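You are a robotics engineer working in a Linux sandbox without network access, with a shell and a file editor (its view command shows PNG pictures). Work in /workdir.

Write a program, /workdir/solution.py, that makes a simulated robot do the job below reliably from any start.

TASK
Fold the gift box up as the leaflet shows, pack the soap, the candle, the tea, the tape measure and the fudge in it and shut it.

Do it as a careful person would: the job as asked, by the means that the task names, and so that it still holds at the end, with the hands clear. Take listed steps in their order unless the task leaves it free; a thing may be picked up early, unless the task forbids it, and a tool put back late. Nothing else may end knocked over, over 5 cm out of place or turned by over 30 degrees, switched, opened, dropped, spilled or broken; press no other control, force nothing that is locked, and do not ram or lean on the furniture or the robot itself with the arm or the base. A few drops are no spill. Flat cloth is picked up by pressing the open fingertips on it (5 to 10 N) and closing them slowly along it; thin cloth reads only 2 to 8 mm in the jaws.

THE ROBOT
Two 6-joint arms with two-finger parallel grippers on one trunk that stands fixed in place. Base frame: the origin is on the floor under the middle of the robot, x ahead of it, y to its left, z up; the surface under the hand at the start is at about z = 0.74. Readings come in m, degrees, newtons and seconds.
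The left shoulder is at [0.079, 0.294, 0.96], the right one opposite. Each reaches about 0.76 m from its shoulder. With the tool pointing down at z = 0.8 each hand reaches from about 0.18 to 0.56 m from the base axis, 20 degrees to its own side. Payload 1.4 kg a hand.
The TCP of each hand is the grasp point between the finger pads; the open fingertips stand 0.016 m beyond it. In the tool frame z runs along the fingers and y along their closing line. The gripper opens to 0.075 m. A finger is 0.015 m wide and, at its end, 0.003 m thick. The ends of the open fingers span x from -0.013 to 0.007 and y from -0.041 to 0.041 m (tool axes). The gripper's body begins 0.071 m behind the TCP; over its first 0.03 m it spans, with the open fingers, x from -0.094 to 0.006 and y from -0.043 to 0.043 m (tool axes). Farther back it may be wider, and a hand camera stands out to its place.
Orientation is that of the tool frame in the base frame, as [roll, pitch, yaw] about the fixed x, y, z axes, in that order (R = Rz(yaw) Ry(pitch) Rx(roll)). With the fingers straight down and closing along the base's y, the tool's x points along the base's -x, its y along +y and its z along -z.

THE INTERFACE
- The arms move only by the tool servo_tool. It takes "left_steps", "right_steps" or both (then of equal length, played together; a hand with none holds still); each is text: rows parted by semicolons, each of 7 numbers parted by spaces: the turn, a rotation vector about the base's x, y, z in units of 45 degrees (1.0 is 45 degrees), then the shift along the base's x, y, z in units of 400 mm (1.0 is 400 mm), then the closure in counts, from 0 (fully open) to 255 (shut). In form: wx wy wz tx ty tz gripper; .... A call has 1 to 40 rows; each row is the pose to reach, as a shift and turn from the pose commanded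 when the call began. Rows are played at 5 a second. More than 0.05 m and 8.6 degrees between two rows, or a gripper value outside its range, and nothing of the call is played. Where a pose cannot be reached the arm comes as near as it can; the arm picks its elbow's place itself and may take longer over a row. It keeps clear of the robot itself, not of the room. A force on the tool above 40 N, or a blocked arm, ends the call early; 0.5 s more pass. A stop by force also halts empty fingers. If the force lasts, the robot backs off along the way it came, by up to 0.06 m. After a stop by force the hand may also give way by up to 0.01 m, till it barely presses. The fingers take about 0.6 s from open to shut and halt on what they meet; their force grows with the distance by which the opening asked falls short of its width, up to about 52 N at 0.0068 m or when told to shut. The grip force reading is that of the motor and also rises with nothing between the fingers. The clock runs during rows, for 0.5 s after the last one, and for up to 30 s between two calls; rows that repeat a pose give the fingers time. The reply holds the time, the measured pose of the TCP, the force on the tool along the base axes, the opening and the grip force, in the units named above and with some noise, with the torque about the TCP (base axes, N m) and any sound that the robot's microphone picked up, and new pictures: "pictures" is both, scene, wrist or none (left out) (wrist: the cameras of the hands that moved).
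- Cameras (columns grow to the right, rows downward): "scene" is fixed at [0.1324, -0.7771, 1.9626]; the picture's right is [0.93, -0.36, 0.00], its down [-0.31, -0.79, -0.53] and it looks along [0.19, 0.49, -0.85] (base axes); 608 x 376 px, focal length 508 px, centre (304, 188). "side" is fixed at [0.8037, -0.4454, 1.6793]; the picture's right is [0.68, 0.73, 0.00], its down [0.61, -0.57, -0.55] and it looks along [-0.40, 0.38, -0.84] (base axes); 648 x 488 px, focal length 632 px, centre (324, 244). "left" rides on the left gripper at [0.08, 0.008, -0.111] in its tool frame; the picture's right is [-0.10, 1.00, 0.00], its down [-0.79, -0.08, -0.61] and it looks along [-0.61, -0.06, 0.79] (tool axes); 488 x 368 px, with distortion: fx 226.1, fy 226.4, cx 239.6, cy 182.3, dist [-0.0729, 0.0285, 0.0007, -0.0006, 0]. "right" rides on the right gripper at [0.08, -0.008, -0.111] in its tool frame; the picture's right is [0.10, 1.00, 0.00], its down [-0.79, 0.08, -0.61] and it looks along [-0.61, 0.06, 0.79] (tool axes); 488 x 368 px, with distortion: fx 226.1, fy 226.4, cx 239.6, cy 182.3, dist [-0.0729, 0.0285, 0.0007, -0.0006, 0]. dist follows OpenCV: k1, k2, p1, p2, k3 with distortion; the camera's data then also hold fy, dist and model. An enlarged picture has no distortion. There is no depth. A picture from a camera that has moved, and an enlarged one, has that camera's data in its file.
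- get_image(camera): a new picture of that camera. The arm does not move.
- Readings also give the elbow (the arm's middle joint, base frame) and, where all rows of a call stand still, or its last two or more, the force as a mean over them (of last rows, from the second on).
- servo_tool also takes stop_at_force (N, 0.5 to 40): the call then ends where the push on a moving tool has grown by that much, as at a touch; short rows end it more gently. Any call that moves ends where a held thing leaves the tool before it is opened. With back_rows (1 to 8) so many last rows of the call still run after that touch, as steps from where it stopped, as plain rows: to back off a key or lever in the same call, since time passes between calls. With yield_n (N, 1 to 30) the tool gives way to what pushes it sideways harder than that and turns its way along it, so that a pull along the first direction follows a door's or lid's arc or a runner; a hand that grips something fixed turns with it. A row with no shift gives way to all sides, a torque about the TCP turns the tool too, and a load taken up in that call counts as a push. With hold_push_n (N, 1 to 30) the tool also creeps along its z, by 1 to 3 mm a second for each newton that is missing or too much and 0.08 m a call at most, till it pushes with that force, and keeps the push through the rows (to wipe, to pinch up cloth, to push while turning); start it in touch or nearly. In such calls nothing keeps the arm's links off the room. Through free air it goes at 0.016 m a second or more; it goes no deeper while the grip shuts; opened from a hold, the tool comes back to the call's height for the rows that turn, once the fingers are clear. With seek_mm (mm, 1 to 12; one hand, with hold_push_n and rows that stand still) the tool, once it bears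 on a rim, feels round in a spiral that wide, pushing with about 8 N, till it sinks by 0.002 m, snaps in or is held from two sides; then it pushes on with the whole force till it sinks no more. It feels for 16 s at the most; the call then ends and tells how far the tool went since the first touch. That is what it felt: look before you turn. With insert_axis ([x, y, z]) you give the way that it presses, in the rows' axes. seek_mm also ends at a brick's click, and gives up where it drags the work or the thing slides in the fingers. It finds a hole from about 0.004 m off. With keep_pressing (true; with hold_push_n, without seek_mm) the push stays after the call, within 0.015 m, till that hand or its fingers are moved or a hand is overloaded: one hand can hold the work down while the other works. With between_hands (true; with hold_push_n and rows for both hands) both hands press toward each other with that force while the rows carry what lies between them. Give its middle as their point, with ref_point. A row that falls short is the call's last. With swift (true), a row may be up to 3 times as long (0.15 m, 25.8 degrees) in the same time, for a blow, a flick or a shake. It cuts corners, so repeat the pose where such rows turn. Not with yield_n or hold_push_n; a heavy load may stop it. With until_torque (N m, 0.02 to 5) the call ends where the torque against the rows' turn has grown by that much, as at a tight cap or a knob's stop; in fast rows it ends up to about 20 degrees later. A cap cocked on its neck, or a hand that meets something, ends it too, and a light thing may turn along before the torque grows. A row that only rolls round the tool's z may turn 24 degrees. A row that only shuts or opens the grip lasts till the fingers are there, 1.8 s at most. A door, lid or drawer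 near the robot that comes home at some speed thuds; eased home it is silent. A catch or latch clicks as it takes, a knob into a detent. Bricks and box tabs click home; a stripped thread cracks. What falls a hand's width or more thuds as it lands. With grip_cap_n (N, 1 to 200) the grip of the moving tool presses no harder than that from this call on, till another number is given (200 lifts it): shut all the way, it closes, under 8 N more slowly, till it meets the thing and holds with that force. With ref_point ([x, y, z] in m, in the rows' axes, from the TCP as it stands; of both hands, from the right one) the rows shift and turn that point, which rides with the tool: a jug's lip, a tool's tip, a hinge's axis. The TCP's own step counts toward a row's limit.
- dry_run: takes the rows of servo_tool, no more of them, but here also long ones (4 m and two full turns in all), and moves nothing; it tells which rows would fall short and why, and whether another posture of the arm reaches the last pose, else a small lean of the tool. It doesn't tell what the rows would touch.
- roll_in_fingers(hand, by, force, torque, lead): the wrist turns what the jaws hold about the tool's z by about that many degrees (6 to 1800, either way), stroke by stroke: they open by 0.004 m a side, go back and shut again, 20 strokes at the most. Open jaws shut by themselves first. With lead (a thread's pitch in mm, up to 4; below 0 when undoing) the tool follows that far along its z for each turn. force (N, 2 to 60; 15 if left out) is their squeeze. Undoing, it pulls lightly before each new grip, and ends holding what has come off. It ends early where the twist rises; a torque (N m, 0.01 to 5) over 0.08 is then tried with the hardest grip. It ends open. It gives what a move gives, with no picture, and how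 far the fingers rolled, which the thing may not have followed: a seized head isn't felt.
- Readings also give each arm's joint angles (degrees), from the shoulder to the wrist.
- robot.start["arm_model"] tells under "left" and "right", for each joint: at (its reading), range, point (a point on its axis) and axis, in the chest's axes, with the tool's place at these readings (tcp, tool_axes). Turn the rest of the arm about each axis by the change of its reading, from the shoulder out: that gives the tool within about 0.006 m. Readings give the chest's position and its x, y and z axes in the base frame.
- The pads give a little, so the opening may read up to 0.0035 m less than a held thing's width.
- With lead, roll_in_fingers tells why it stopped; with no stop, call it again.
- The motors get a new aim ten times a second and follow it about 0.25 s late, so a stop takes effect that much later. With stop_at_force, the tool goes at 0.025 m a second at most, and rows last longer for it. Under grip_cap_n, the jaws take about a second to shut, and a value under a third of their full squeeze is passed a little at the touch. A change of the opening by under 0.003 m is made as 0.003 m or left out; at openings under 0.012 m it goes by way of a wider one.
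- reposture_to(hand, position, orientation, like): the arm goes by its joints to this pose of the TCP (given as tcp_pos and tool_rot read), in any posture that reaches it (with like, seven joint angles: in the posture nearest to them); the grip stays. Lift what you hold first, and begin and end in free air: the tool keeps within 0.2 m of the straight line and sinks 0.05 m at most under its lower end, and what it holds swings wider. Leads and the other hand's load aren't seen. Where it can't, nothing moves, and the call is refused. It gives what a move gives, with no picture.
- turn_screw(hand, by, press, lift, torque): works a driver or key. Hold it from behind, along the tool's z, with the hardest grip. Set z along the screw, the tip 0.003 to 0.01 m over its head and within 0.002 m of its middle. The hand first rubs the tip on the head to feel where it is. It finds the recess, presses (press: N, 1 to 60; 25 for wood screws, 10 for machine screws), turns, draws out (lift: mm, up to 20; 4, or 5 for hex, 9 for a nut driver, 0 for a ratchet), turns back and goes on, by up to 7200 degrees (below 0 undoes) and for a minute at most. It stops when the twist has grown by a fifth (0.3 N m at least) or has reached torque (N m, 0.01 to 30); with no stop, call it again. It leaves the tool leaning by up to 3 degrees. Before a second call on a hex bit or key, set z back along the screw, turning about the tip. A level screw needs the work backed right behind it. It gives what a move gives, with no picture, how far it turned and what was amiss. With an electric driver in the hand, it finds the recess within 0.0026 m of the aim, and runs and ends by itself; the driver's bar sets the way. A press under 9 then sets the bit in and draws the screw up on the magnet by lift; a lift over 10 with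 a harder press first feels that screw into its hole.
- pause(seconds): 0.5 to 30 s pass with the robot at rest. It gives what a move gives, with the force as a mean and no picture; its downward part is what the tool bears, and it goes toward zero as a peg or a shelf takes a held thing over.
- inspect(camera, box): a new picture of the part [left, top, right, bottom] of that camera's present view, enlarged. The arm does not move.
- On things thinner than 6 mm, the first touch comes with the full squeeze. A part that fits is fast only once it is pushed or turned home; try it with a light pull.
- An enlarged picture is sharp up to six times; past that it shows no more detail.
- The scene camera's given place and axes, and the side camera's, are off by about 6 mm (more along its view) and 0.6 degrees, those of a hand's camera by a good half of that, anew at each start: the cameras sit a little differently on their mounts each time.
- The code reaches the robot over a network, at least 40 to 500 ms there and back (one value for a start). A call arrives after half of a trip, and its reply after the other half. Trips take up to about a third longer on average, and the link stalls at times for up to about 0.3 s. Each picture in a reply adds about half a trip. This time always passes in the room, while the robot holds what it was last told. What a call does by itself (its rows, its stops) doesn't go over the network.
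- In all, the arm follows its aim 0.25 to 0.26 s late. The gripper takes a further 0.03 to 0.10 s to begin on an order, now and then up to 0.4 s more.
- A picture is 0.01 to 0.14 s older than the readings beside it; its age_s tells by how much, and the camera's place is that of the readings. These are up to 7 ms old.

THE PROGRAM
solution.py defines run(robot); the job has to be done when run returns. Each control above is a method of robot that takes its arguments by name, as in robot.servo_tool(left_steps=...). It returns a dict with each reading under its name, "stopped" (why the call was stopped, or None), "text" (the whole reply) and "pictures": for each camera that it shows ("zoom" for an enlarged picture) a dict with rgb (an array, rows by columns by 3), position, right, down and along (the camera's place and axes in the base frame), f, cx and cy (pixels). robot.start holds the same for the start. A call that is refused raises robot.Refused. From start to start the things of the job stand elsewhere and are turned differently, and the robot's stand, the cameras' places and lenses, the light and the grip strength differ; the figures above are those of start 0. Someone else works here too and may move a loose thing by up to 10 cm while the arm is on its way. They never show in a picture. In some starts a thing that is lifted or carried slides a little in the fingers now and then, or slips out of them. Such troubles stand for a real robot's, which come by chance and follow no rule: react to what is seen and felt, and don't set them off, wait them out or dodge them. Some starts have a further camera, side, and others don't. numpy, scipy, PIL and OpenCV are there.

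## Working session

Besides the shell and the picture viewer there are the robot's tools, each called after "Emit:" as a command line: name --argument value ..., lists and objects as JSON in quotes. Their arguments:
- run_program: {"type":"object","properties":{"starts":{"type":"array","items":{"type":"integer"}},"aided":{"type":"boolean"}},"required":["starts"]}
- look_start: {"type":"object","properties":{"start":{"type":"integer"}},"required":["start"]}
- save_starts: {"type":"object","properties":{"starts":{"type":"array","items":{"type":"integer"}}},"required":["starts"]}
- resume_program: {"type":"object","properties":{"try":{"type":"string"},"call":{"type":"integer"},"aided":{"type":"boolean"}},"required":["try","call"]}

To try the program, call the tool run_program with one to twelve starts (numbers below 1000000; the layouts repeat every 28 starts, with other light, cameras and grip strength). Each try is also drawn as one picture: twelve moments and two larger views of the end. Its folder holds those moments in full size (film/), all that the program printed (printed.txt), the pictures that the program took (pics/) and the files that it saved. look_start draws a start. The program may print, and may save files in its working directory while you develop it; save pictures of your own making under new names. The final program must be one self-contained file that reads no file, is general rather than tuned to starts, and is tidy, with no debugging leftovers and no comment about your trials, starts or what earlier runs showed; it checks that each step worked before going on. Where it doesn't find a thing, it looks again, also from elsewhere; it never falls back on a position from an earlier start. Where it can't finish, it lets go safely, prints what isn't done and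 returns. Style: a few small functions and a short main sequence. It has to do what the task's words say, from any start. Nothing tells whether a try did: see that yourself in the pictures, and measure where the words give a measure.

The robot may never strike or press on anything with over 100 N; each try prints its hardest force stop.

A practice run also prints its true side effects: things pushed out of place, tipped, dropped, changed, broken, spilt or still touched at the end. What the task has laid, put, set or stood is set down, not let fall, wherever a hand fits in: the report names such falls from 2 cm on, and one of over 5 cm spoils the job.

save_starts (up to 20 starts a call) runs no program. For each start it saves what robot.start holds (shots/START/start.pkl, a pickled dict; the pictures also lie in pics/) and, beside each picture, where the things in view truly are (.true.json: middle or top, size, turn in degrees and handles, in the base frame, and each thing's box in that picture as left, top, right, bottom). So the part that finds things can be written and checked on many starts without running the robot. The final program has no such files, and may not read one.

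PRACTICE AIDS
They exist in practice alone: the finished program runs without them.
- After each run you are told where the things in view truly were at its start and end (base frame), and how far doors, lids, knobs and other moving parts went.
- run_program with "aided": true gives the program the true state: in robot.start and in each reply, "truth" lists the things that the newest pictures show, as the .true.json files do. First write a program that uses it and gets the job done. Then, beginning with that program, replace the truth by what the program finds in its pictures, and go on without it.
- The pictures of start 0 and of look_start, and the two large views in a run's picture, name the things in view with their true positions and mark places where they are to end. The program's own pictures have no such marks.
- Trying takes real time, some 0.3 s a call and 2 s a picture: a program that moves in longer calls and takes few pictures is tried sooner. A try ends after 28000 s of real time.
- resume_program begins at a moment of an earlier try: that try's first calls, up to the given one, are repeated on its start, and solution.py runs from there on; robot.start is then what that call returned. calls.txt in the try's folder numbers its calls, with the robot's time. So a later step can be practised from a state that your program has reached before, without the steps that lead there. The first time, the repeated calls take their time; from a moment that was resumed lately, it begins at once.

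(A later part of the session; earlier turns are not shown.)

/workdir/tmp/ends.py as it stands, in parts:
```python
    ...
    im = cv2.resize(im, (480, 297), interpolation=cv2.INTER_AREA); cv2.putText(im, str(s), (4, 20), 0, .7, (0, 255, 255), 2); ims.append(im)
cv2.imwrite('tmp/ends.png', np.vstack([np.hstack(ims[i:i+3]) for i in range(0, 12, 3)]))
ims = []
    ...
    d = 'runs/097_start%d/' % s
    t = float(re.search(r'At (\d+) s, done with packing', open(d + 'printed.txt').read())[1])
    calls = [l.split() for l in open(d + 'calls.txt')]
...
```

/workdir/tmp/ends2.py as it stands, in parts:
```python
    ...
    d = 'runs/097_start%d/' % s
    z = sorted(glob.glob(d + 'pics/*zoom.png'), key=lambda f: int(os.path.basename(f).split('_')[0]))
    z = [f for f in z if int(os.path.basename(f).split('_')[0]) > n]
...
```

Emit:
run_program --starts '[145,147,149,152,154,159,160,161,162,164,166,178]' --aided false

```text
start 145: the program ran to its end; ended at 1795 s after 800 calls; force stops 1, the hardest at 40 N; side effects: none; picture: runs/099_start145/film.png
truly, at the start (base frame, m): gift box middle [0.519, -0.098, 0.741], turned -17.0 degrees; soap middle [0.387, 0.142, 0.75], turned -124.0 degrees; gift box inside top [0.52, -0.096, 0.743], turned -17.0 degrees; candle middle [0.553, 0.358, 0.75], turned 23.0 degrees; tea middle [0.772, 0.263, 0.75], turned -95.0 degrees; tape measure middle [0.445, -0.361, 0.749], turned 173.0 degrees; fudge middle [0.471, -0.449, 0.75], turned -72.0 degrees; gift box left front ear middle [0.379, -0.178, 0.741], turned to -0.0 degrees (shut 90.0, open 0.0); gift box wall top middle [0.478, -0.236, 0.741], turned to -0.0 degrees (shut 90.0, open 0.0); gift box inner wall middle [0.47, -0.262, 0.741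], turned to 0.0 degrees (shut 90.0, open 0.0); gift box front wall middle [0.486, -0.209, 0.741], turned to -0.0 degrees (shut 90.0, open 0.0); gift box left side middle [0.413, -0.066, 0.741], turned to 0.0 degrees (shut 90.0, open 0.0); gift box left back ear middle [0.446, 0.045, 0.741], turned to 0.0 degrees (shut 90.0, open 0.0); gift box left lid wing middle [0.489, 0.152, 0.741], turned to 0.0 degrees (shut 90.0, open 0.0); gift box right front ear middle [0.592, -0.242, 0.741], turned to -0.0 degrees (shut 90.0, open 0.0); gift box right side middle [0.626, -0.13, 0.741], turned to 0.0 degrees (shut 90.0, open 0.0)
truly, at the end (base frame, m): gift box middle [0.519, -0.098, 0.741], turned -17.0 degrees; soap middle [0.445, 0.56, 0.75], turned -150.0 degrees; gift box inside top [0.52, -0.096, 0.743], turned -17.0 degrees; candle middle [0.352, 0.556, 0.75], turned -37.0 degrees; tea middle [0.732, 0.269, 0.764], turned -94.0 degrees; tape measure middle [0.455, -0.55, 0.749], turned -25.0 degrees; fudge middle [0.364, -0.549, 0.75], turned -30.0 degrees
truly, parts that move: gift box left front ear turns from 90 (shut) to 0 (open) degrees: -0 at the start, -0 to -0 on the way, -0 at the end; gift box wall top turns from 90 (shut) to 0 (open) degrees: -0 at the start, -0 to -0 on the way, -0 at the end; gift box inner wall turns from 90 (shut) to 0 (open) degrees: 0 at the start, 0 to 0 on the way, 0 at the end; gift box front wall turns from 90 (shut) to 0 (open) degrees: -0 at the start, -0 to -0 on the way, -0 at the end; gift box left side turns from 90 (shut) to 0 (open) degrees: 0 at the start, 0 to 0 on the way, 0 at the end; gift box left back ear turns from 90 (shut) to 0 (open) degrees: 0 at the start, 0 to 0 on the way, 0 at the end; gift box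 left lid wing turns from 90 (shut) to 0 (open) degrees: 0 at the start, 0 to 0 on the way, 0 at the end; gift box right front ear turns from 90 (shut) to 0 (open) degrees: -0 at the start, -0 to -0 on the way, -0 at the end
At 86 s, done with finding the box and the things.
Trouble in making room: the things cannot be cleared away.
Trouble in making room: the things cannot be cleared away.
Trouble in making room: the things cannot be cleared away.
Not done: making room, folding the sides up, turning the ears in, rolling the front wall in, folding the lid's flap and wings up, packing, shutting the lid.

start 147: the program ran to its end; ended at 1810 s after 782 calls; force stops 1, the hardest at 40 N; side effects: none; picture: runs/099_start147/film.png
truly, at the start (base frame, m): gift box middle [0.442, 0.101, 0.741], turned -4.0 degrees; soap middle [0.36, 0.45, 0.75], turned 153.0 degrees; gift box inside top [0.443, 0.103, 0.743], turned -4.0 degrees; candle middle [0.269, 0.243, 0.75], turned -145.0 degrees; tea middle [0.62, 0.418, 0.75], turned 2.0 degrees; tape measure middle [0.436, -0.398, 0.749], turned 7.0 degrees; fudge middle [0.495, -0.316, 0.75], turned -62.0 degrees; gift box left front ear middle [0.323, -0.008, 0.741], turned to -0.0 degrees (shut 90.0, open 0.0); gift box inner wall middle [0.429, -0.07, 0.741], turned to 0.0 degrees (shut 90.0, open 0.0); gift box wall top middle [0.431, -0.043, 0.741], turned to -0.0 degrees (shut 90.0, open 0.0); gift box front wall middle [0.433, -0.015, 0.741], turned to -0.0 degrees (shut 90.0, open 0.0); gift box left side middle [0.332, 0.11, 0.741], turned to 0.0 degrees (shut 90.0, open 0.0); gift box left back ear middle [0.341, 0.225, 0.741], turned to 0.0 degrees (shut 90.0, open 0.0);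 gift box back wall middle [0.452, 0.217, 0.741], turned to -0.0 degrees (shut 90.0, open 0.0); gift box left lid wing middle [0.36, 0.339, 0.741], turned to 0.0 degrees (shut 90.0, open 0.0); gift box right front ear middle [0.544, -0.025, 0.741], turned to -0.0 degrees (shut 90.0, open 0.0)
truly, at the end (base frame, m): gift box middle [0.409, 0.046, 0.741], turned 0.0 degrees; soap middle [0.362, 0.067, 0.753], turned -89.0 degrees; gift box inside top [0.409, 0.048, 0.743], turned 0.0 degrees; candle middle [0.416, 0.095, 0.753], turned -40.0 degrees; tea middle [0.367, 0.004, 0.753], turned 0.0 degrees; tape measure middle [0.457, 0.049, 0.752], turned -3.0 degrees; fudge middle [0.446, -0.008, 0.753], turned -4.0 degrees
truly, parts that move: gift box left front ear turns from 90 (shut) to 0 (open) degrees: -0 at the start, -32.7 to 160 on the way, 89.6 at the end; gift box inner wall turns from 90 (shut) to 0 (open) degrees: 0 at the start, -0.4 to 108.4 on the way, 97.9 at the end; gift box wall top turns from 90 (shut) to 0 (open) degrees: -0 at the start, -0.5 to 97.7 on the way, 81.2 at the end; gift box front wall turns from 90 (shut) to 0 (open) degrees: -0 at the start, -2.8 to 91 on the way, 89.5 at the end; gift box left side turns from 90 (shut) to 0 (open) degrees: 0 at the start, 0 to 150 on the way, 89.6 at the end; gift box left back ear turns from 90 (shut) to 0 (open) degrees: 0 at the start, -33 to 163.4 on the way, 89.6 at the end; gift box back wall turns from 90 (shut) to 0 (open) degrees: -0 at the start, -1.7 to 90.5 on the way, 87.6 at the end; gift box left lid wing turns from 90 (shut) to 0 (open) degrees: 0 at the start, 0 to 169.6 on the way, 91.6 at the end
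At 71 s, done with finding the box and the things.
At 204 s, done with making room.
At 669 s, done with folding the sides up.
At 892 s, done with turning the ears in.
At 989 s, done with rolling the front wall in.
Letting go of the box: stopped in row 15 (left hand): the force on the tool passed its limit at 40 N (the readings are from after the stop); the commanded pose is now the measured one.
At 1466 s, done with folding the lid's flap and wings up.
Letting go of the fudge: stopped in row 7 (right hand): the held thing left the tool; the commanded pose is now the measured one.
At 1653 s, done with packing.
At 1810 s, done with shutting the lid.
The box is folded, packed and shut.

start 149: the program ran to its end; ended at 1930 s after 833 calls; force stops 2, the hardest at 40 N; side effects: none; picture: runs/099_start149/film.png
truly, at the start (base frame, m): gift box middle [0.444, 0.094, 0.741], turned -162.0 degrees; soap middle [0.428, 0.338, 0.75], turned -156.0 degrees; gift box inside top [0.445, 0.092, 0.743], turned -162.0 degrees; candle middle [0.647, 0.34, 0.75], turned -106.0 degrees; tea middle [0.467, 0.443, 0.75], turned -174.0 degrees; tape measure middle [0.32, -0.241, 0.749], turned -99.0 degrees; fudge middle [0.573, -0.307, 0.75], turned 162.0 degrees; gift box right back ear middle [0.375, -0.051, 0.741], turned to 0.0 degrees (shut 90.0, open 0.0); gift box right side middle [0.339, 0.059, 0.741], turned to 0.0 degrees (shut 90.0, open 0.0); gift box right lid wing middle [0.42, -0.157, 0.741], turned to 0.0 degrees (shut 90.0, open 0.0); gift box back wall middle [0.481, -0.017, 0.741], turned to -0.0 degrees (shut 90.0, open 0.0); gift box right front ear middle [0.302, 0.17, 0.741], turned to -0.0 degrees (shut 90.0, open 0.0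); gift box lid middle [0.515, -0.122, 0.741], turned to 0.0 degrees (shut 90.0, open 0.0); gift box inner wall middle [0.391, 0.257, 0.741], turned to 0.0 degrees (shut 90.0, open 0.0); gift box front wall middle [0.408, 0.204, 0.741], turned to -0.0 degrees (shut 90.0, open 0.0); gift box wall top middle [0.399, 0.231, 0.741], turned to -0.0 degrees (shut 90.0, open 0.0)
truly, at the end (base frame, m): gift box middle [0.414, -0.023, 0.741], turned 179.0 degrees; soap middle [0.46, -0.044, 0.753], turned -91.0 degrees; gift box inside top [0.414, -0.024, 0.743], turned 179.0 degrees; candle middle [0.4, -0.08, 0.753], turned 63.0 degrees; tea middle [0.455, 0.025, 0.753], turned 180.0 degrees; tape measure middle [0.357, -0.028, 0.752], turned -90.0 degrees; fudge middle [0.379, 0.032, 0.753], turned 177.0 degrees
truly, parts that move: gift box right back ear turns from 90 (shut) to 0 (open) degrees: 0 at the start, -41.7 to 163 on the way, 90.4 at the end; gift box right side turns from 90 (shut) to 0 (open) degrees: 0 at the start, 0 to 152.3 on the way, 89.6 at the end; gift box right lid wing turns from 90 (shut) to 0 (open) degrees: 0 at the start, 0 to 167.6 on the way, 87.9 at the end; gift box back wall turns from 90 (shut) to 0 (open) degrees: -0 at the start, -0.9 to 90.5 on the way, 88.6 at the end; gift box right front ear turns from 90 (shut) to 0 (open) degrees: -0 at the start, -41.3 to 160.5 on the way, 89.6 at the end; gift box lid turns from 90 (shut) to 0 (open) degrees: 0 at the start, -1.3 to 93.9 on the way, 93.9 at the end; gift box inner wall turns from 90 (shut) to 0 (open) degrees: 0 at the start, -0.4 to 110.9 on the way, 97.9 at the end; gift box front wall turns from 90 (shut) to 0 (open) degrees: -0 at the start, -1.9 to 90.7 on the way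, 89.5 at the end
At 89 s, done with finding the box and the things.
At 217 s, done with making room.
Letting go of the box: stopped in row 4 (left hand): the force on the tool passed its limit at 40 N (the readings are from after the stop); the commanded pose is now the measured one.
Letting go of the box: stopped in row 5 (left hand): the force on the tool passed its limit at 40 N (the readings are from after the stop); the commanded pose is now the measured one.
At 784 s, done with folding the sides up.
At 1000 s, done with turning the ears in.
At 1097 s, done with rolling the front wall in.
At 1584 s, done with folding the lid's flap and wings up.
At 1777 s, done with packing.
At 1930 s, done with shutting the lid.
The box is folded, packed and shut.

start 152: the program ran to its end; ended at 2009 s after 835 calls; force stops 2, the hardest at 40 N; side effects: none; picture: runs/099_start152/film.png
truly, at the start (base frame, m): gift box middle [0.378, 0.173, 0.741], turned 176.0 degrees; soap middle [0.385, 0.411, 0.75], turned -7.0 degrees; gift box inside top [0.377, 0.172, 0.743], turned 176.0 degrees; candle middle [0.35, 0.537, 0.75], turned -155.0 degrees; tea middle [0.618, 0.366, 0.75], turned -90.0 degrees; tape measure middle [0.419, -0.334, 0.749], turned 119.0 degrees; fudge middle [0.597, -0.349, 0.75], turned 56.0 degrees; gift box right lid wing middle [0.26, -0.049, 0.741], turned to 0.0 degrees (shut 90.0, open 0.0); gift box wall top middle [0.388, 0.317, 0.741], turned to -0.0 degrees (shut 90.0, open 0.0); gift box inner wall middle [0.39, 0.344, 0.741], turned to 0.0 degrees (shut 90.0, open 0.0); gift box front wall middle [0.386, 0.289, 0.741], turned to -0.0 degrees (shut 90.0, open 0.0); gift box right front ear middle [0.276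, 0.299, 0.741], turned to -0.0 degrees (shut 90.0, open 0.0); gift box lid middle [0.361, -0.053, 0.741], turned to 0.0 degrees (shut 90.0, open 0.0); gift box right back ear middle [0.258, 0.066, 0.741], turned to 0.0 degrees (shut 90.0, open 0.0); gift box lid flap middle [0.353, -0.16, 0.741], turned to 0.0 degrees (shut 90.0, open 0.0); gift box back wall middle [0.369, 0.057, 0.741], turned to -0.0 degrees (shut 90.0, open 0.0)
truly, at the end (base frame, m): gift box middle [0.409, -0.042, 0.741], turned 179.0 degrees; soap middle [0.459, -0.062, 0.753], turned -91.0 degrees; candle middle [0.405, -0.091, 0.753], turned 38.0 degrees; tea middle [0.447, 0.003, 0.753], turned 178.0 degrees; tape measure middle [0.358, -0.048, 0.752], turned -91.0 degrees; fudge middle [0.376, 0.005, 0.753], turned -2.0 degrees
truly, parts that move: gift box right lid wing turns from 90 (shut) to 0 (open) degrees: 0 at the start, 0 to 167.4 on the way, 90.3 at the end; gift box wall top turns from 90 (shut) to 0 (open) degrees: -0 at the start, -0.1 to 97.4 on the way, 80 at the end; gift box inner wall turns from 90 (shut) to 0 (open) degrees: 0 at the start, 0 to 110.5 on the way, 99 at the end; gift box front wall turns from 90 (shut) to 0 (open) degrees: -0 at the start, -1.3 to 91.7 on the way, 89.5 at the end; gift box right front ear turns from 90 (shut) to 0 (open) degrees: -0 at the start, -25.6 to 159.9 on the way, 89.6 at the end; gift box lid turns from 90 (shut) to 0 (open) degrees: 0 at the start, -1.1 to 94.6 on the way, 94.6 at the end; gift box right back ear turns from 90 (shut) to 0 (open) degrees: 0 at the start, -25.9 to 162.8 on the way, 89.4 at the end; gift box lid flap turns from 90 (shut) to 0 (open) degrees: 0 at the start, 0 to 129.4 on the way, 85.2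 at the end
At 76 s, done with finding the box and the things.
At 228 s, done with making room.
Letting go of the box: stopped in row 4 (left hand): the force on the tool passed its limit at 40 N (the readings are from after the stop); the commanded pose is now the measured one.
Letting go of the box: stopped in row 5 (left hand): the force on the tool passed its limit at 40 N (the readings are from after the stop); the commanded pose is now the measured one.
At 821 s, done with folding the sides up.
At 1051 s, done with turning the ears in.
At 1154 s, done with rolling the front wall in.
At 1664 s, done with folding the lid's flap and wings up.
At 1841 s, done with packing.
At 2008 s, done with shutting the lid.
The box is folded, packed and shut.

start 154: the program ran to its end; ended at 1732 s after 727 calls; force stops 0; side effects: none; picture: runs/099_start154/film.png
truly, at the start (base frame, m): gift box middle [0.531, -0.108, 0.741], turned 152.0 degrees; soap middle [0.494, 0.195, 0.75], turned 128.0 degrees; gift box inside top [0.531, -0.109, 0.743], turned 152.0 degrees; candle middle [0.385, 0.27, 0.75], turned 41.0 degrees; tea middle [0.637, 0.287, 0.75], turned -46.0 degrees; tape measure middle [0.371, -0.559, 0.749], turned 129.0 degrees; fudge middle [0.675, -0.342, 0.75], turned 166.0 degrees; gift box lid flap middle [0.374, -0.402, 0.741], turned to 0.0 degrees (shut 90.0, open 0.0); gift box lid middle [0.424, -0.308, 0.741], turned to 0.0 degrees (shut 90.0, open 0.0); gift box left lid wing middle [0.512, -0.359, 0.741], turned to 0.0 degrees (shut 90.0, open 0.0); gift box right lid wing middle [0.333, -0.264, 0.741], turned to 0.0 degrees (shut 90.0, open 0.0); gift box back wall middle [0.477, -0.21, 0.741], turned to -0.0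 degrees (shut 90.0, open 0.0); gift box left back ear middle [0.575, -0.262, 0.741], turned to 0.0 degrees (shut 90.0, open 0.0); gift box right back ear middle [0.379, -0.158, 0.741], turned to 0.0 degrees (shut 90.0, open 0.0)
truly, at the end (base frame, m): gift box middle [0.401, 0.021, 0.741], turned -179.0 degrees; soap middle [0.451, 0.0, 0.753], turned 91.0 degrees; gift box inside top [0.401, 0.02, 0.743], turned -179.0 degrees; tea middle [0.445, 0.068, 0.753], turned 2.0 degrees; tape measure middle [0.353, 0.012, 0.752], turned 94.0 degrees; fudge middle [0.365, 0.065, 0.753], turned -179.0 degrees
truly, parts that move: gift box lid flap turns from 90 (shut) to 0 (open) degrees: 0 at the start, 0 to 123.4 on the way, 85.1 at the end; gift box lid turns from 90 (shut) to 0 (open) degrees: 0 at the start, -1.2 to 94.7 on the way, 94.6 at the end; gift box left lid wing turns from 90 (shut) to 0 (open) degrees: 0 at the start, 0 to 165.5 on the way, 88.6 at the end; gift box right lid wing turns from 90 (shut) to 0 (open) degrees: 0 at the start, 0 to 170.8 on the way, 92.4 at the end; gift box back wall turns from 90 (shut) to 0 (open) degrees: -0 at the start, -2.9 to 90.5 on the way, 87.6 at the end; gift box left back ear turns from 90 (shut) to 0 (open) degrees: 0 at the start, -33.6 to 162.3 on the way, 89.4 at the end; gift box right back ear turns from 90 (shut) to 0 (open) degrees: 0 at the start, -38.4 to 163.3 on the way, 89.4 at the end; gift box right side turns from 90 (shut) to 0 (open) degrees: 0 at the start, 0 to 151.4 on the way, 89.6 at the end
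At 76 s, done with finding the box and the things.
Trouble in making room: the box must be [left, top, right, bottom].
At 191 s, done with making room.
At 653 s, done with folding the sides up.
At 879 s, done with turning the ears in.
At 976 s, done with rolling the front wall in.
At 1391 s, done with folding the lid's flap and wings up.
At 1583 s, done with packing.
At 1731 s, done with shutting the lid.
The box is folded, packed and shut.

start 159: the program ran to its end; ended at 1816 s after 789 calls; force stops 0; side effects: none; picture: runs/099_start159/film.png
truly, at the start (base frame, m): gift box middle [0.456, -0.096, 0.741], turned -3.0 degrees; soap middle [0.514, 0.315, 0.75], turned -95.0 degrees; gift box inside top [0.456, -0.095, 0.743], turned -3.0 degrees; candle middle [0.379, 0.367, 0.75], turned 126.0 degrees; tea middle [0.669, 0.358, 0.75], turned 64.0 degrees; tape measure middle [0.391, -0.378, 0.749], turned -149.0 degrees; fudge middle [0.45, -0.482, 0.75], turned -154.0 degrees; gift box left lid wing middle [0.367, 0.139, 0.741], turned to 0.0 degrees (shut 90.0, open 0.0); gift box left back ear middle [0.351, 0.025, 0.741], turned to 0.0 degrees (shut 90.0, open 0.0); gift box lid middle [0.468, 0.131, 0.741], turned to 0.0 degrees (shut 90.0, open 0.0); gift box back wall middle [0.462, 0.02, 0.741], turned to -0.0 degrees (shut 90.0, open 0.0); gift box left side middle [0.345, -0.091, 0.741], turned to 0.0 degrees (shut 90.0, open 0.0); gift box left front ear middle [0.339, -0.208, 0.741], turned to -0.0 degrees (shut 90.0, open 0.0); gift box lid flap middle [0.473, 0.237, 0.741], turned to 0.0 degrees (shut 90.0, open 0.0); gift box front wall middle [0.45, -0.213, 0.741], turned to -0.0 degrees (shut 90.0, open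 0.0); gift box wall top middle [0.449, -0.24, 0.741], turned to -0.0 degrees (shut 90.0, open 0.0)
truly, at the end (base frame, m): gift box middle [0.405, -0.007, 0.741], turned -7.0 degrees; soap middle [0.357, 0.02, 0.753], turned 83.0 degrees; candle middle [0.416, 0.046, 0.753], turned 119.0 degrees; tea middle [0.362, -0.045, 0.753], turned -7.0 degrees; tape measure middle [0.46, -0.011, 0.752], turned -9.0 degrees; fudge middle [0.436, -0.06, 0.753], turned 173.0 degrees
truly, parts that move: gift box left lid wing turns from 90 (shut) to 0 (open) degrees: 0 at the start, 0 to 170.5 on the way, 91.4 at the end; gift box left back ear turns from 90 (shut) to 0 (open) degrees: 0 at the start, -32.2 to 163.6 on the way, 89.4 at the end; gift box lid turns from 90 (shut) to 0 (open) degrees: 0 at the start, -1 to 94.5 on the way, 94.5 at the end; gift box back wall turns from 90 (shut) to 0 (open) degrees: -0 at the start, -1.8 to 90.5 on the way, 87.8 at the end; gift box left side turns from 90 (shut) to 0 (open) degrees: 0 at the start, 0 to 149.7 on the way, 89.6 at the end; gift box left front ear turns from 90 (shut) to 0 (open) degrees: -0 at the start, -31.8 to 160.5 on the way, 89.6 at the end; gift box lid flap turns from 90 (shut) to 0 (open) degrees: 0 at the start, 0 to 128.5 on the way, 85.3 at the end; gift box front wall turns from 90 (shut) to 0 (open) degrees: -0 at the start, -2.4 to 90.6 on the way, 89.5 at the end
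At 78 s, done with finding the box and the things.
At 238 s, done with making room.
At 675 s, done with folding the sides up.
At 897 s, done with turning the ears in.
At 996 s, done with rolling the front wall in.
At 1436 s, done with folding the lid's flap and wings up.
Letting go of the soap: stopped in row 8 (left hand): the held thing left the tool; the commanded pose is now the measured one.
Letting go of the soap: stopped in row 8 (left hand): the held thing left the tool; the commanded pose is now the measured one.
At 1668 s, done with packing.
At 1815 s, done with shutting the lid.
The box is folded, packed and shut.

start 160: the program ran to its end; ended at 2204 s after 812 calls; force stops 1, the hardest at 40 N; side effects: none; picture: runs/099_start160/film.png
truly, at the start (base frame, m): gift box middle [0.457, 0.043, 0.741], turned -170.0 degrees; soap middle [0.365, 0.35, 0.75], turned -51.0 degrees; gift box inside top [0.457, 0.041, 0.743], turned -170.0 degrees; candle middle [0.325, 0.266, 0.75], turned 91.0 degrees; tea middle [0.632, 0.366, 0.75], turned 50.0 degrees; tape measure middle [0.339, -0.359, 0.749], turned 58.0 degrees; fudge middle [0.51, -0.436, 0.75], turned 134.0 degrees; gift box right front ear middle [0.327, 0.139, 0.741], turned to -0.0 degrees (shut 90.0, open 0.0); gift box right back ear middle [0.368, -0.091, 0.741], turned to 0.0 degrees (shut 90.0, open 0.0); gift box wall top middle [0.431, 0.185, 0.741], turned to -0.0 degrees (shut 90.0, open 0.0); gift box front wall middle [0.436, 0.157, 0.741], turned to -0.0 degrees (shut 90.0, open 0.0); gift box inner wall middle [0.426, 0.212, 0.741], turned to 0.0 degrees (shut 90.0, open 0.0); gift box right side middle [0.347, 0.023, 0.741], turned to 0.0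 degrees (shut 90.0, open 0.0); gift box right lid wing middle [0.398, -0.202, 0.741], turned to 0.0 degrees (shut 90.0, open 0.0); gift box back wall middle [0.477, -0.072, 0.741], turned to -0.0 degrees (shut 90.0, open 0.0); gift box lid middle [0.497, -0.181, 0.741], turned to 0.0 degrees (shut 90.0, open 0.0)
truly, at the end (base frame, m): gift box middle [0.417, 0.031, 0.741], turned -174.0 degrees; soap middle [0.47, 0.017, 0.753], turned 97.0 degrees; candle middle [0.423, -0.023, 0.753], turned -52.0 degrees; tea middle [0.454, 0.08, 0.753], turned 6.0 degrees; tape measure middle [0.371, 0.022, 0.752], turned 7.0 degrees; fudge middle [0.379, 0.082, 0.753], turned -177.0 degrees
truly, parts that move: gift box right front ear turns from 90 (shut) to 0 (open) degrees: -0 at the start, -32.3 to 160.8 on the way, 89.6 at the end; gift box right back ear turns from 90 (shut) to 0 (open) degrees: 0 at the start, -32.7 to 163.2 on the way, 89.5 at the end; gift box wall top turns from 90 (shut) to 0 (open) degrees: -0 at the start, -0.6 to 97 on the way, 80.3 at the end; gift box front wall turns from 90 (shut) to 0 (open) degrees: -0 at the start, -0.8 to 91 on the way, 89.5 at the end; gift box inner wall turns from 90 (shut) to 0 (open) degrees: 0 at the start, -0.4 to 109.9 on the way, 98.7 at the end; gift box right side turns from 90 (shut) to 0 (open) degrees: 0 at the start, 0 to 149.7 on the way, 89.6 at the end; gift box right lid wing turns from 90 (shut) to 0 (open) degrees: 0 at the start, -0.1 to 168.5 on the way, 92 at the end; gift box back wall turns from 90 (shut) to 0 (open) degrees: -0 at the start, -2.2 to 90.5 on the way, 87.6 at the end
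At 98 s, done with finding the box and the things.
At 267 s, done with making room.
Letting go of the box: stopped in row 4 (left hand): the force on the tool passed its limit at 40 N (the readings are from after the stop); the commanded pose is now the measured one.
At 807 s, done with folding the sides up.
At 1050 s, done with turning the ears in.
At 1167 s, done with rolling the front wall in.
At 1823 s, done with folding the lid's flap and wings up.
At 2026 s, done with packing.
At 2202 s, done with shutting the lid.
The box is folded, packed and shut.

start 161: the program ran to its end; ended at 2255 s after 896 calls; force stops 2, the hardest at 40 N; side effects: none; picture: runs/099_start161/film.png
truly, at the start (base frame, m): gift box middle [0.438, 0.064, 0.741], turned -163.0 degrees; soap middle [0.365, 0.34, 0.75], turned 65.0 degrees; gift box inside top [0.439, 0.062, 0.743], turned -163.0 degrees; candle middle [0.437, 0.462, 0.75], turned -41.0 degrees; tea middle [0.547, 0.324, 0.75], turned 30.0 degrees; tape measure middle [0.327, -0.419, 0.749], turned -131.0 degrees; fudge middle [0.273, -0.215, 0.75], turned -91.0 degrees; gift box inner wall middle [0.387, 0.227, 0.741], turned to 0.0 degrees (shut 90.0, open 0.0); gift box wall top middle [0.395, 0.201, 0.741], turned to -0.0 degrees (shut 90.0, open 0.0); gift box right front ear middle [0.297, 0.142, 0.741], turned to -0.0 degrees (shut 90.0, open 0.0); gift box front wall middle [0.403, 0.175, 0.741], turned to -0.0 degrees (shut 90.0, open 0.0); gift box right back ear middle [0.367, -0.08, 0.741], turned to 0.0 degrees (shut 90.0, open 0.0); gift box right side middle [0.332, 0.03, 0.741], turned to 0.0 degrees (shut 90.0, open 0.0); gift box left front ear middle [0.509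, 0.209, 0.741], turned to -0.0 degrees (shut 90.0, open 0.0); gift box right lid wing middle [0.411, -0.187, 0.741], turned to 0.0 degrees (shut 90.0, open 0.0); gift box back wall middle [0.473, -0.047, 0.741], turned to -0.0 degrees (shut 90.0, open 0.0)
truly, at the end (base frame, m): gift box middle [0.435, -0.042, 0.741], turned 177.0 degrees; soap middle [0.366, 0.55, 0.75], turned 29.0 degrees; gift box inside top [0.435, -0.044, 0.743], turned 177.0 degrees; candle middle [0.277, 0.55, 0.75], turned -58.0 degrees; tea middle [0.459, 0.55, 0.75], turned 29.0 degrees; tape measure middle [0.25, -0.561, 0.749], turned -61.0 degrees; fudge middle [0.358, -0.564, 0.75], turned 148.0 degrees; gift box lid flap middle [0.42, -0.376, 0.742], turned to 0.0 degrees (shut 90.0, open 0.0); gift box right lid wing middle [0.323, -0.268, 0.742], turned to 0.1 degrees (shut 90.0, open 0.0)
truly, parts that move: gift box inner wall turns from 90 (shut) to 0 (open) degrees: 0 at the start, -0.1 to 132.1 on the way, 77.5 at the end; gift box wall top turns from 90 (shut) to 0 (open) degrees: -0 at the start, -2.3 to 97.6 on the way, 24.8 at the end; gift box right front ear turns from 90 (shut) to 0 (open) degrees: -0 at the start, -29.5 to 159.9 on the way, 88.3 at the end; gift box front wall turns from 90 (shut) to 0 (open) degrees: -0 at the start, -2.3 to 90.6 on the way, 52.1 at the end; gift box right back ear turns from 90 (shut) to 0 (open) degrees: 0 at the start, -29.9 to 163.3 on the way, 89.8 at the end; gift box right side turns from 90 (shut) to 0 (open) degrees: 0 at the start, 0 to 149.1 on the way, 86.9 at the end; gift box left front ear turns from 90 (shut) to 0 (open) degrees: -0 at the start, -30.5 to 161.5 on the way, 88.4 at the end; gift box right lid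 wing turns from 90 (shut) to 0 (open) degrees: 0 at the start, 0 to 0.2 on the way, 0.1 at the end
At 89 s, done with finding the box and the things.
At 265 s, done with making room.
Letting go of the box: stopped in row 4 (left hand): the force on the tool passed its limit at 40 N (the readings are from after the stop); the commanded pose is now the measured one.
At 732 s, done with folding the sides up.
At 956 s, done with turning the ears in.
Letting go of the box: stopped in row 6 (left hand): the force on the tool passed its limit at 40 N (the readings are from after the stop); the commanded pose is now the measured one.
Trouble in rolling the front wall in: the inner wall does not click in.
Trouble in rolling the front wall in: the inner wall does not click in.
Trouble in rolling the front wall in: the inner wall does not click in.
Not done: rolling the front wall in, folding the lid's flap and wings up, packing, shutting the lid.

start 162: the program ran to its end; ended at 1638 s after 714 calls; force stops 0; side effects: none; picture: runs/099_start162/film.png
truly, at the start (base frame, m): gift box middle [0.438, 0.028, 0.741], turned 152.0 degrees; soap middle [0.429, 0.29, 0.75], turned 155.0 degrees; gift box inside top [0.438, 0.026, 0.743], turned 152.0 degrees; candle middle [0.679, 0.372, 0.75], turned -47.0 degrees; tea middle [0.679, 0.222, 0.75], turned 144.0 degrees; tape measure middle [0.333, -0.38, 0.749], turned -37.0 degrees; fudge middle [0.389, -0.498, 0.75], turned 120.0 degrees; gift box lid middle [0.333, -0.173, 0.741], turned to 0.0 degrees (shut 90.0, open 0.0); gift box right lid wing middle [0.242, -0.129, 0.741], turned to 0.0 degrees (shut 90.0, open 0.0); gift box back wall middle [0.384, -0.075, 0.741], turned to -0.0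 degrees (shut 90.0, open 0.0); gift box right back ear middle [0.286, -0.023, 0.741], turned to 0.0 degrees (shut 90.0, open 0.0); gift box lid flap middle [0.284, -0.268, 0.741], turned to 0.0 degrees (shut 90.0, open 0.0); gift box left lid wing middle [0.421, -0.223, 0.741], turned to 0.0 degrees (shut 90.0, open 0.0); gift box left back ear middle [0.483, -0.126, 0.741], turned to 0.0 degrees (shut 90.0, open 0.0); gift box right side middle [0.34, 0.08, 0.741], turned to 0.0 degrees (shut 90.0, open 0.0); gift box left side middle [0.537, -0.024, 0.741], turned to 0.0 degrees (shut 90.0, open 0.0)
truly, at the end (base frame, m): gift box middle [0.426, -0.019, 0.741], turned 178.0 degrees; soap middle [0.477, -0.041, 0.753], turned 88.0 degrees; gift box inside top [0.426, -0.021, 0.743], turned 178.0 degrees; candle middle [0.421, -0.071, 0.753], turned -21.0 degrees; tea middle [0.465, 0.026, 0.753], turned 179.0 degrees; tape measure middle [0.378, -0.022, 0.752], turned -90.0 degrees; fudge middle [0.393, 0.033, 0.753], turned 179.0 degrees
truly, parts that move: gift box lid turns from 90 (shut) to 0 (open) degrees: 0 at the start, -1.1 to 94.5 on the way, 94.5 at the end; gift box right lid wing turns from 90 (shut) to 0 (open) degrees: 0 at the start, 0 to 167.2 on the way, 94.4 at the end; gift box back wall turns from 90 (shut) to 0 (open) degrees: -0 at the start, -0.9 to 90.5 on the way, 87.5 at the end; gift box right back ear turns from 90 (shut) to 0 (open) degrees: 0 at the start, -28.3 to 163.4 on the way, 89.4 at the end; gift box lid flap turns from 90 (shut) to 0 (open) degrees: 0 at the start, 0 to 130.8 on the way, 85.3 at the end; gift box left lid wing turns from 90 (shut) to 0 (open) degrees: 0 at the start, 0 to 168 on the way, 90.3 at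 the end; gift box left back ear turns from 90 (shut) to 0 (open) degrees: 0 at the start, -27 to 162.8 on the way, 89.8 at the end; gift box right side turns from 90 (shut) to 0 (open) degrees: 0 at the start, 0 to 148.8 on the way, 89.5 at the end
At 74 s, done with finding the box and the things.
At 182 s, done with making room.
At 591 s, done with folding the sides up.
At 794 s, done with turning the ears in.
At 886 s, done with rolling the front wall in.
At 1338 s, done with folding the lid's flap and wings up.
At 1489 s, done with packing.
At 1638 s, done with shutting the lid.
The box is folded, packed and shut.

start 164: the program ran to its end; ended at 2140 s after 786 calls; force stops 2, the hardest at 40 N; side effects: none; picture: runs/099_start164/film.png
truly, at the start (base frame, m): gift box middle [0.441, 0.033, 0.741], turned 168.0 degrees; soap middle [0.392, 0.343, 0.75], turned -54.0 degrees; gift box inside top [0.441, 0.031, 0.743], turned 168.0 degrees; candle middle [0.527, 0.422, 0.75], turned -164.0 degrees; tea middle [0.514, 0.309, 0.75], turned -54.0 degrees; tape measure middle [0.321, -0.412, 0.749], turned 66.0 degrees; fudge middle [0.489, -0.393, 0.75], turned 129.0 degrees; gift box lid flap middle [0.372, -0.293, 0.741], turned to 0.0 degrees (shut 90.0, open 0.0); gift box lid middle [0.394, -0.189, 0.741], turned to 0.0 degrees (shut 90.0, open 0.0); gift box left lid wing middle [0.492, -0.214, 0.741], turned to 0.0 degrees (shut 90.0, open 0.0); gift box right lid wing middle [0.294, -0.171, 0.741], turned to 0.0 degrees (shut 90.0, open 0.0); gift box right front ear middle [0.357, 0.171, 0.741], turned to -0.0 degrees (shut 90.0, open 0.0); gift box inner wall middle [0.477, 0.201, 0.741], turned to 0.0 degrees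 (shut 90.0, open 0.0)
truly, at the end (base frame, m): gift box middle [0.439, -0.024, 0.741], turned 166.0 degrees; soap middle [0.479, -0.051, 0.753], turned -104.0 degrees; gift box inside top [0.439, -0.026, 0.743], turned 166.0 degrees; candle middle [0.419, -0.067, 0.753], turned -164.0 degrees; tea middle [0.486, 0.009, 0.753], turned -14.0 degrees; tape measure middle [0.389, -0.016, 0.752], turned -104.0 degrees; fudge middle [0.42, 0.036, 0.753], turned 167.0 degrees
truly, parts that move: gift box lid flap turns from 90 (shut) to 0 (open) degrees: 0 at the start, 0 to 127.5 on the way, 85.1 at the end; gift box lid turns from 90 (shut) to 0 (open) degrees: 0 at the start, -1.9 to 94.6 on the way, 94.6 at the end; gift box left lid wing turns from 90 (shut) to 0 (open) degrees: 0 at the start, 0 to 168.6 on the way, 92.1 at the end; gift box right lid wing turns from 90 (shut) to 0 (open) degrees: 0 at the start, 0 to 169.8 on the way, 91.6 at the end; gift box right front ear turns from 90 (shut) to 0 (open) degrees: -0 at the start, -30 to 160.5 on the way, 89.6 at the end; gift box inner wall turns from 90 (shut) to 0 (open) degrees: 0 at the start, -0.5 to 107.6 on the way, 96.5 at the end; gift box wall top turns from 90 (shut) to 0 (open) degrees: -0 at the start, -0.1 to 97.3 on the way, 82.6 at the end; gift box front wall turns from 90 (shut) to 0 (open) degrees: -0 at the start, -1.7 to 90.6 on the way, 89.5 at the end
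At 102 s, done with finding the box and the things.
At 283 s, done with making room.
Letting go of the box: stopped in row 2 (left hand): the force on the tool passed its limit at 40 N (the readings are from after the stop); the commanded pose is now the measured one.
Letting go of the box: stopped in row 19 (left hand): the force on the tool passed its limit at 40 N (the readings are from after the stop); the commanded pose is now the measured one.
At 916 s, done with folding the sides up.
At 1156 s, done with turning the ears in.
At 1262 s, done with rolling the front wall in.
At 1734 s, done with folding the lid's flap and wings up.
At 1945 s, done with packing.
At 2138 s, done with shutting the lid.
The box is folded, packed and shut.

start 166: the program ran to its end; ended at 1946 s after 709 calls; force stops 1, the hardest at 40 N; side effects: none; picture: runs/099_start166/film.png
truly, at the start (base frame, m): gift box middle [0.439, -0.051, 0.741], turned 175.0 degrees; soap middle [0.389, 0.339, 0.75], turned 61.0 degrees; gift box inside top [0.439, -0.052, 0.743], turned 175.0 degrees; candle middle [0.562, 0.224, 0.75], turned -160.0 degrees; tea middle [0.683, 0.329, 0.75], turned -47.0 degrees; tape measure middle [0.32, -0.5, 0.749], turned 27.0 degrees; fudge middle [0.642, -0.237, 0.75], turned 29.0 degrees; gift box lid flap middle [0.409, -0.383, 0.741], turned to 0.0 degrees (shut 90.0, open 0.0); gift box right lid wing middle [0.317, -0.271, 0.741], turned to 0.0 degrees (shut 90.0, open 0.0); gift box lid middle [0.418, -0.277, 0.741], turned to 0.0 degrees (shut 90.0, open 0.0); gift box left lid wing middle [0.519, -0.289, 0.741], turned to 0.0 degrees (shut 90.0, open 0.0); gift box right back ear middle [0.318, -0.156, 0.741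], turned to 0.0 degrees (shut 90.0, open 0.0); gift box back wall middle [0.428, -0.166, 0.741], turned to -0.0 degrees (shut 90.0, open 0.0)
truly, at the end (base frame, m): gift box middle [0.42, -0.034, 0.741], turned 179.0 degrees; soap middle [0.469, -0.06, 0.753], turned -90.0 degrees; gift box inside top [0.419, -0.036, 0.743], turned 179.0 degrees; candle middle [0.409, -0.084, 0.753], turned 7.0 degrees; tea middle [0.459, 0.011, 0.753], turned -1.0 degrees; tape measure middle [0.372, -0.039, 0.752], turned -6.0 degrees; fudge middle [0.387, 0.016, 0.753], turned -1.0 degrees
truly, parts that move: gift box lid flap turns from 90 (shut) to 0 (open) degrees: 0 at the start, 0 to 128.9 on the way, 85.6 at the end; gift box right lid wing turns from 90 (shut) to 0 (open) degrees: 0 at the start, 0 to 169.8 on the way, 93.6 at the end; gift box lid turns from 90 (shut) to 0 (open) degrees: 0 at the start, -1 to 94.2 on the way, 94.2 at the end; gift box left lid wing turns from 90 (shut) to 0 (open) degrees: 0 at the start, 0 to 167.8 on the way, 92.8 at the end; gift box right back ear turns from 90 (shut) to 0 (open) degrees: 0 at the start, -33.4 to 163.2 on the way, 89.5 at the end; gift box back wall turns from 90 (shut) to 0 (open) degrees: -0 at the start, -1.5 to 90.6 on the way, 88 at the end; gift box inner wall turns from 90 (shut) to 0 (open) degrees: 0 at the start, -0.1 to 110.3 on the way, 98.6 at the end; gift box right front ear turns from 90 (shut) to 0 (open) degrees: -0 at the start, -33 to 160.9 on the way, 89.6 at the end
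At 97 s, done with finding the box and the things.
At 230 s, done with making room.
Letting go of the box: stopped in row 18 (right hand): the force on the tool passed its limit at 40 N (the readings are from after the stop); the commanded pose is now the measured one.
At 794 s, done with folding the sides up.
At 1045 s, done with turning the ears in.
At 1167 s, done with rolling the front wall in.
At 1586 s, done with folding the lid's flap and wings up.
At 1777 s, done with packing.
At 1944 s, done with shutting the lid.
The box is folded, packed and shut.

start 178: the program ran to its end; ended at 1795 s after 730 calls; force stops 2, the hardest at 40 N; side effects: none; picture: runs/099_start178/film.png
truly, at the start (base frame, m): gift box middle [0.531, 0.075, 0.741], turned 153.0 degrees; soap middle [0.416, 0.338, 0.75], turned 52.0 degrees; gift box inside top [0.53, 0.073, 0.743], turned 153.0 degrees; candle middle [0.667, 0.327, 0.75], turned -81.0 degrees; tea middle [0.563, 0.348, 0.75], turned -1.0 degrees; tape measure middle [0.517, -0.313, 0.749], turned -168.0 degrees; fudge middle [0.736, -0.309, 0.75], turned 160.0 degrees; gift box right side middle [0.432, 0.126, 0.741], turned to 0.0 degrees (shut 90.0, open 0.0); gift box right front ear middle [0.486, 0.23, 0.741], turned to -0.0 degrees (shut 90.0, open 0.0); gift box right back ear middle [0.379, 0.023, 0.741], turned to 0.0 degrees (shut 90.0, open 0.0); gift box front wall middle [0.584, 0.178, 0.741], turned to -0.0 degrees (shut 90.0, open 0.0); gift box wall top middle [0.597, 0.203, 0.741], turned to -0.0 degrees (shut 90.0, open 0.0); gift box lid flap middle [0.377, -0.221, 0.741], turned to 0.0 degrees (shut 90.0, open 0.0); gift box inner wall middle [0.61, 0.227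, 0.741], turned to 0.0 degrees (shut 90.0, open 0.0); gift box back wall middle [0.477, -0.028, 0.741], turned to -0.0 degrees (shut 90.0, open 0.0); gift box right lid wing middle [0.335, -0.083, 0.741], turned to 0.0 degrees (shut 90.0, open 0.0)
truly, at the end (base frame, m): gift box middle [0.447, 0.043, 0.741], turned -180.0 degrees; soap middle [0.495, 0.025, 0.753], turned -89.0 degrees; gift box inside top [0.447, 0.041, 0.743], turned -180.0 degrees; candle middle [0.445, -0.007, 0.753], turned -68.0 degrees; tea middle [0.488, 0.089, 0.753], turned 0.0 degrees; fudge middle [0.415, 0.094, 0.753], turned -180.0 degrees
truly, parts that move: gift box right side turns from 90 (shut) to 0 (open) degrees: 0 at the start, 0 to 149.3 on the way, 90.4 at the end; gift box right front ear turns from 90 (shut) to 0 (open) degrees: -0 at the start, -30.2 to 160.6 on the way, 89.6 at the end; gift box right back ear turns from 90 (shut) to 0 (open) degrees: 0 at the start, -30.6 to 163.6 on the way, 89.5 at the end; gift box front wall turns from 90 (shut) to 0 (open) degrees: -0 at the start, -0.9 to 90.9 on the way, 89.5 at the end; gift box wall top turns from 90 (shut) to 0 (open) degrees: -0 at the start, -0.1 to 97.5 on the way, 81.7 at the end; gift box lid flap turns from 90 (shut) to 0 (open) degrees: 0 at the start, 0 to 132.4 on the way, 85.2 at the end; gift box inner wall turns from 90 (shut) to 0 (open) degrees: 0 at the start, 0 to 109.4 on the way, 97.4 at the end; gift box back wall turns from 90 (shut) to 0 (open) degrees: -0 at the start, -1.8 to 90.5 on the way, 87.6 at the end
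At 81 s, done with finding the box and the things.
Letting go of the soap: stopped in row 4 (left hand): the held thing left the tool; the commanded pose is now the measured one.
At 263 s, done with making room.
Letting go of the box: stopped in row 6 (left hand): the force on the tool passed its limit at 40 N (the readings are from after the stop); the commanded pose is now the measured one.
Letting go of the box: stopped in row 4 (left hand): the force on the tool passed its limit at 40 N (the readings are from after the stop); the commanded pose is now the measured one.
At 713 s, done with folding the sides up.
At 941 s, done with turning the ears in.
At 1037 s, done with rolling the front wall in.
At 1456 s, done with folding the lid's flap and wings up.
At 1650 s, done with packing.
At 1794 s, done with shutting the lid.
The box is folded, packed and shut.
```

```bash
cd /workdir && cp solution.py /tmp/solution_099_final.py && python3 tmp/cs.py 145 86 520 zoom 1 6 250 && cp tmp/m.png tmp/a.png && python3 tmp/cs.py 161 950 1500 zoom 1 5 300; awk '$2>950 && $2<1500 {printf "%s", substr($4,1,1)}' runs/099_start161/calls.txt
```

```text
405 405
16
135 135
14
sssgissssssssssgissssssssssssssssssgisrssssgisrsssssssssssssssssssssgissssssssssssssssssssssssgirsrsisssssssssssssssssssssssssgirsrsisssssssssssssssssssssgissssgissssgissssssssssssssssssssssssssssssgississssss
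```

View /workdir/tmp/a.png

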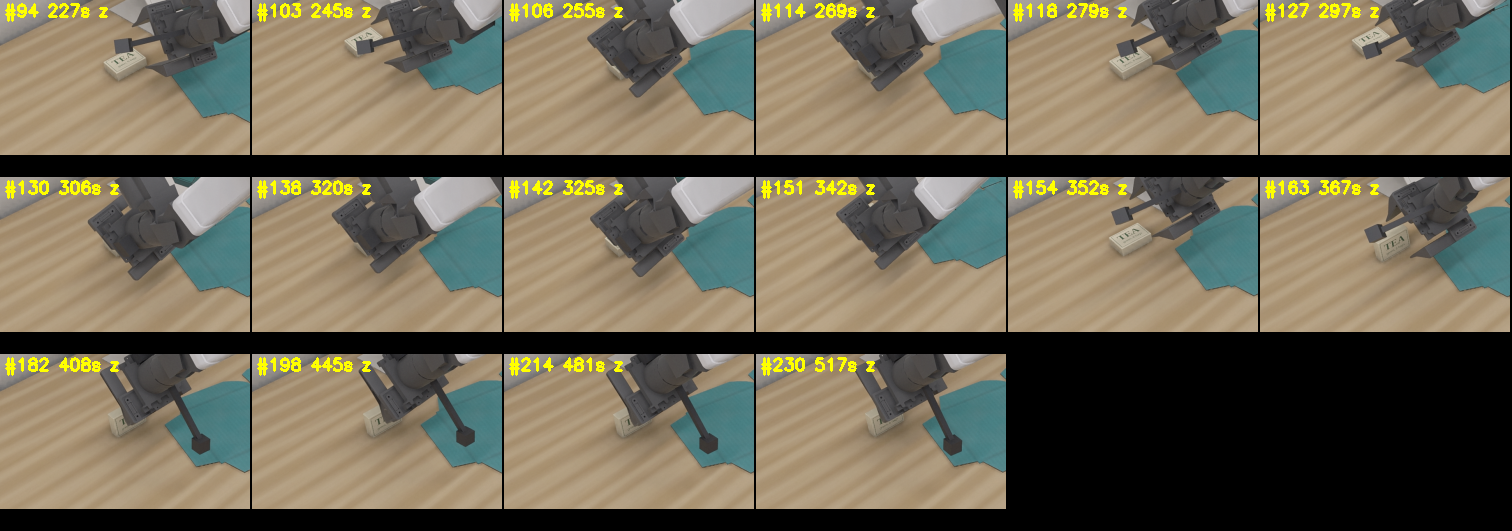

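View /workdir/tmp/m.png

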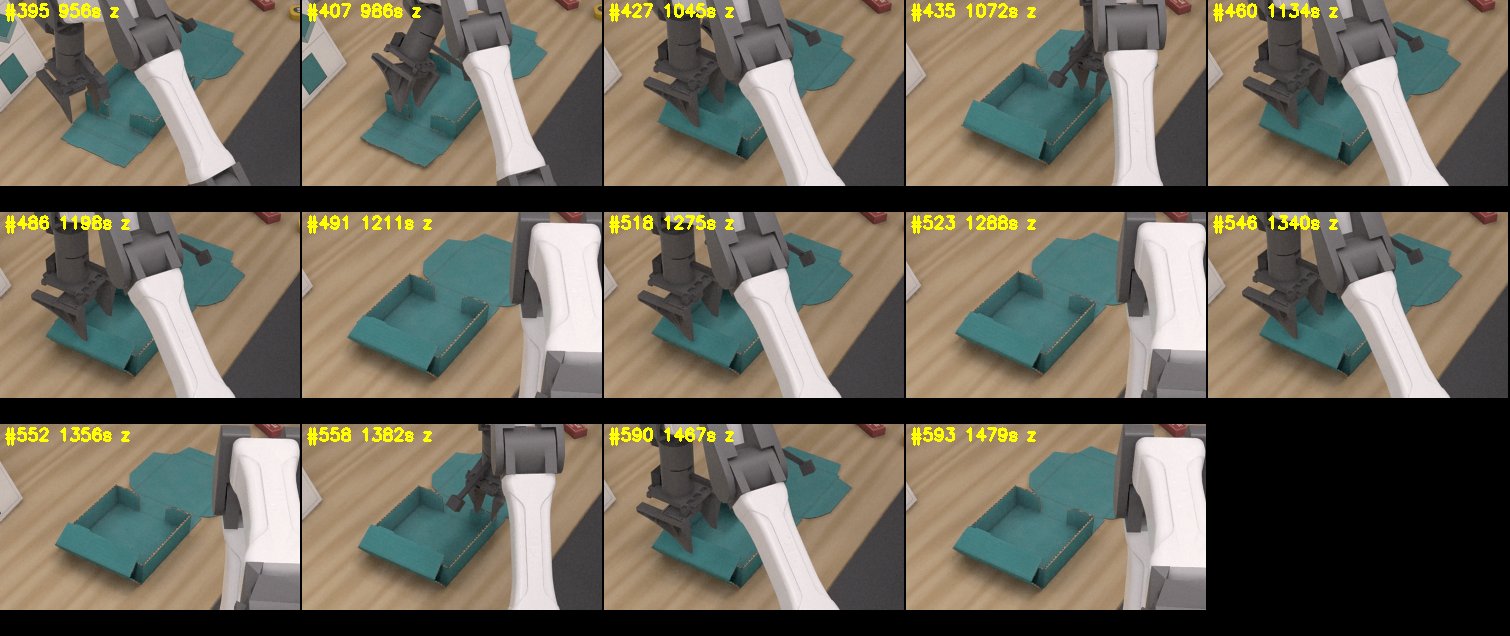

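```bash
cd /workdir && cat > tmp/ends3.py <<'EOF'
import cv2, glob, numpy as np, re, os
def tile(im, label, w=360, h=224):
    sc = min(w / im.shape[1], h / im.shape[0]); im = cv2.resize(im, None, fx=sc, fy=sc, interpolation=cv2.INTER_AREA)
    c = np.zeros((h + 2, w + 2, 3), np.uint8); c[:im.shape[0], :im.shape[1]] = im; cv2.putText(c, label, (4, 18), 0, .6, (0, 255, 255), 2); return c
ims = []
for s in (147, 149, 152, 154, 159, 160, 162, 164, 166, 178):
    d = 'runs/099_start%d/' % s
    t = float(re.search(r'At (\d+) s, done with packing', open(d + 'printed.txt').read())[1])
    calls = [c for c in (l.split() for l in open(d + 'calls.txt')) if c[-1] == 'inspect']
    z = sorted(glob.glob(d + 'pics/*zoom.png'), key=lambda f: int(os.path.basename(f).split('_')[0]))
    k = len(z) - sum(float(c[1]) > t - 1 for c in calls)
    ims += [tile(np.uint8(255 * (cv2.imread(z[k]) / 255.) ** .7), '%d packed' % s), tile(cv2.imread(d + 'film.png')[602:998, :640], '%d end' % s)]
for s in (145, 161):
    d = 'runs/099_start%d/' % s
    ims += [tile(np.uint8(255 * (cv2.imread(sorted(glob.glob(d + 'pics/*zoom.png'), key=lambda f: int(os.path.basename(f).split('_')[0]))[-1]) / 255.) ** .7), '%d last' % s), tile(cv2.imread(d + 'film.png')[602:998, :640], '%d end' % s)]
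cv2.imwrite('tmp/ends.png', np.vstack([np.hstack(ims[i:i+4]) for i in range(0, len(ims), 4)]))
EOF
python3 tmp/ends3.py; cmp solution.py runs/099_start178/solution.py && echo same; grep -c "passed its limit" runs/099_start*/printed.txt | tr '\n' ' '; echo; grep -h "left the tool" runs/099_start*/printed.txt | cut -c1-40; grep -n "open(\|truth\|pickle" solution.py
```

```text
same
runs/099_start145/printed.txt:0 runs/099_start147/printed.txt:1 runs/099_start149/printed.txt:2 runs/099_start152/printed.txt:2 runs/099_start154/printed.txt:0 runs/099_start159/printed.txt:0 runs/099_start160/printed.txt:1 runs/099_start161/printed.txt:2 runs/099_start162/printed.txt:0 runs/099_start164/printed.txt:2 runs/099_start166/printed.txt:1 runs/099_start178/printed.txt:2 
Letting go of the fudge: stopped in row 
Letting go of the soap: stopped in row 8
Letting go of the soap: stopped in row 8
Letting go of the soap: stopped in row 4
```

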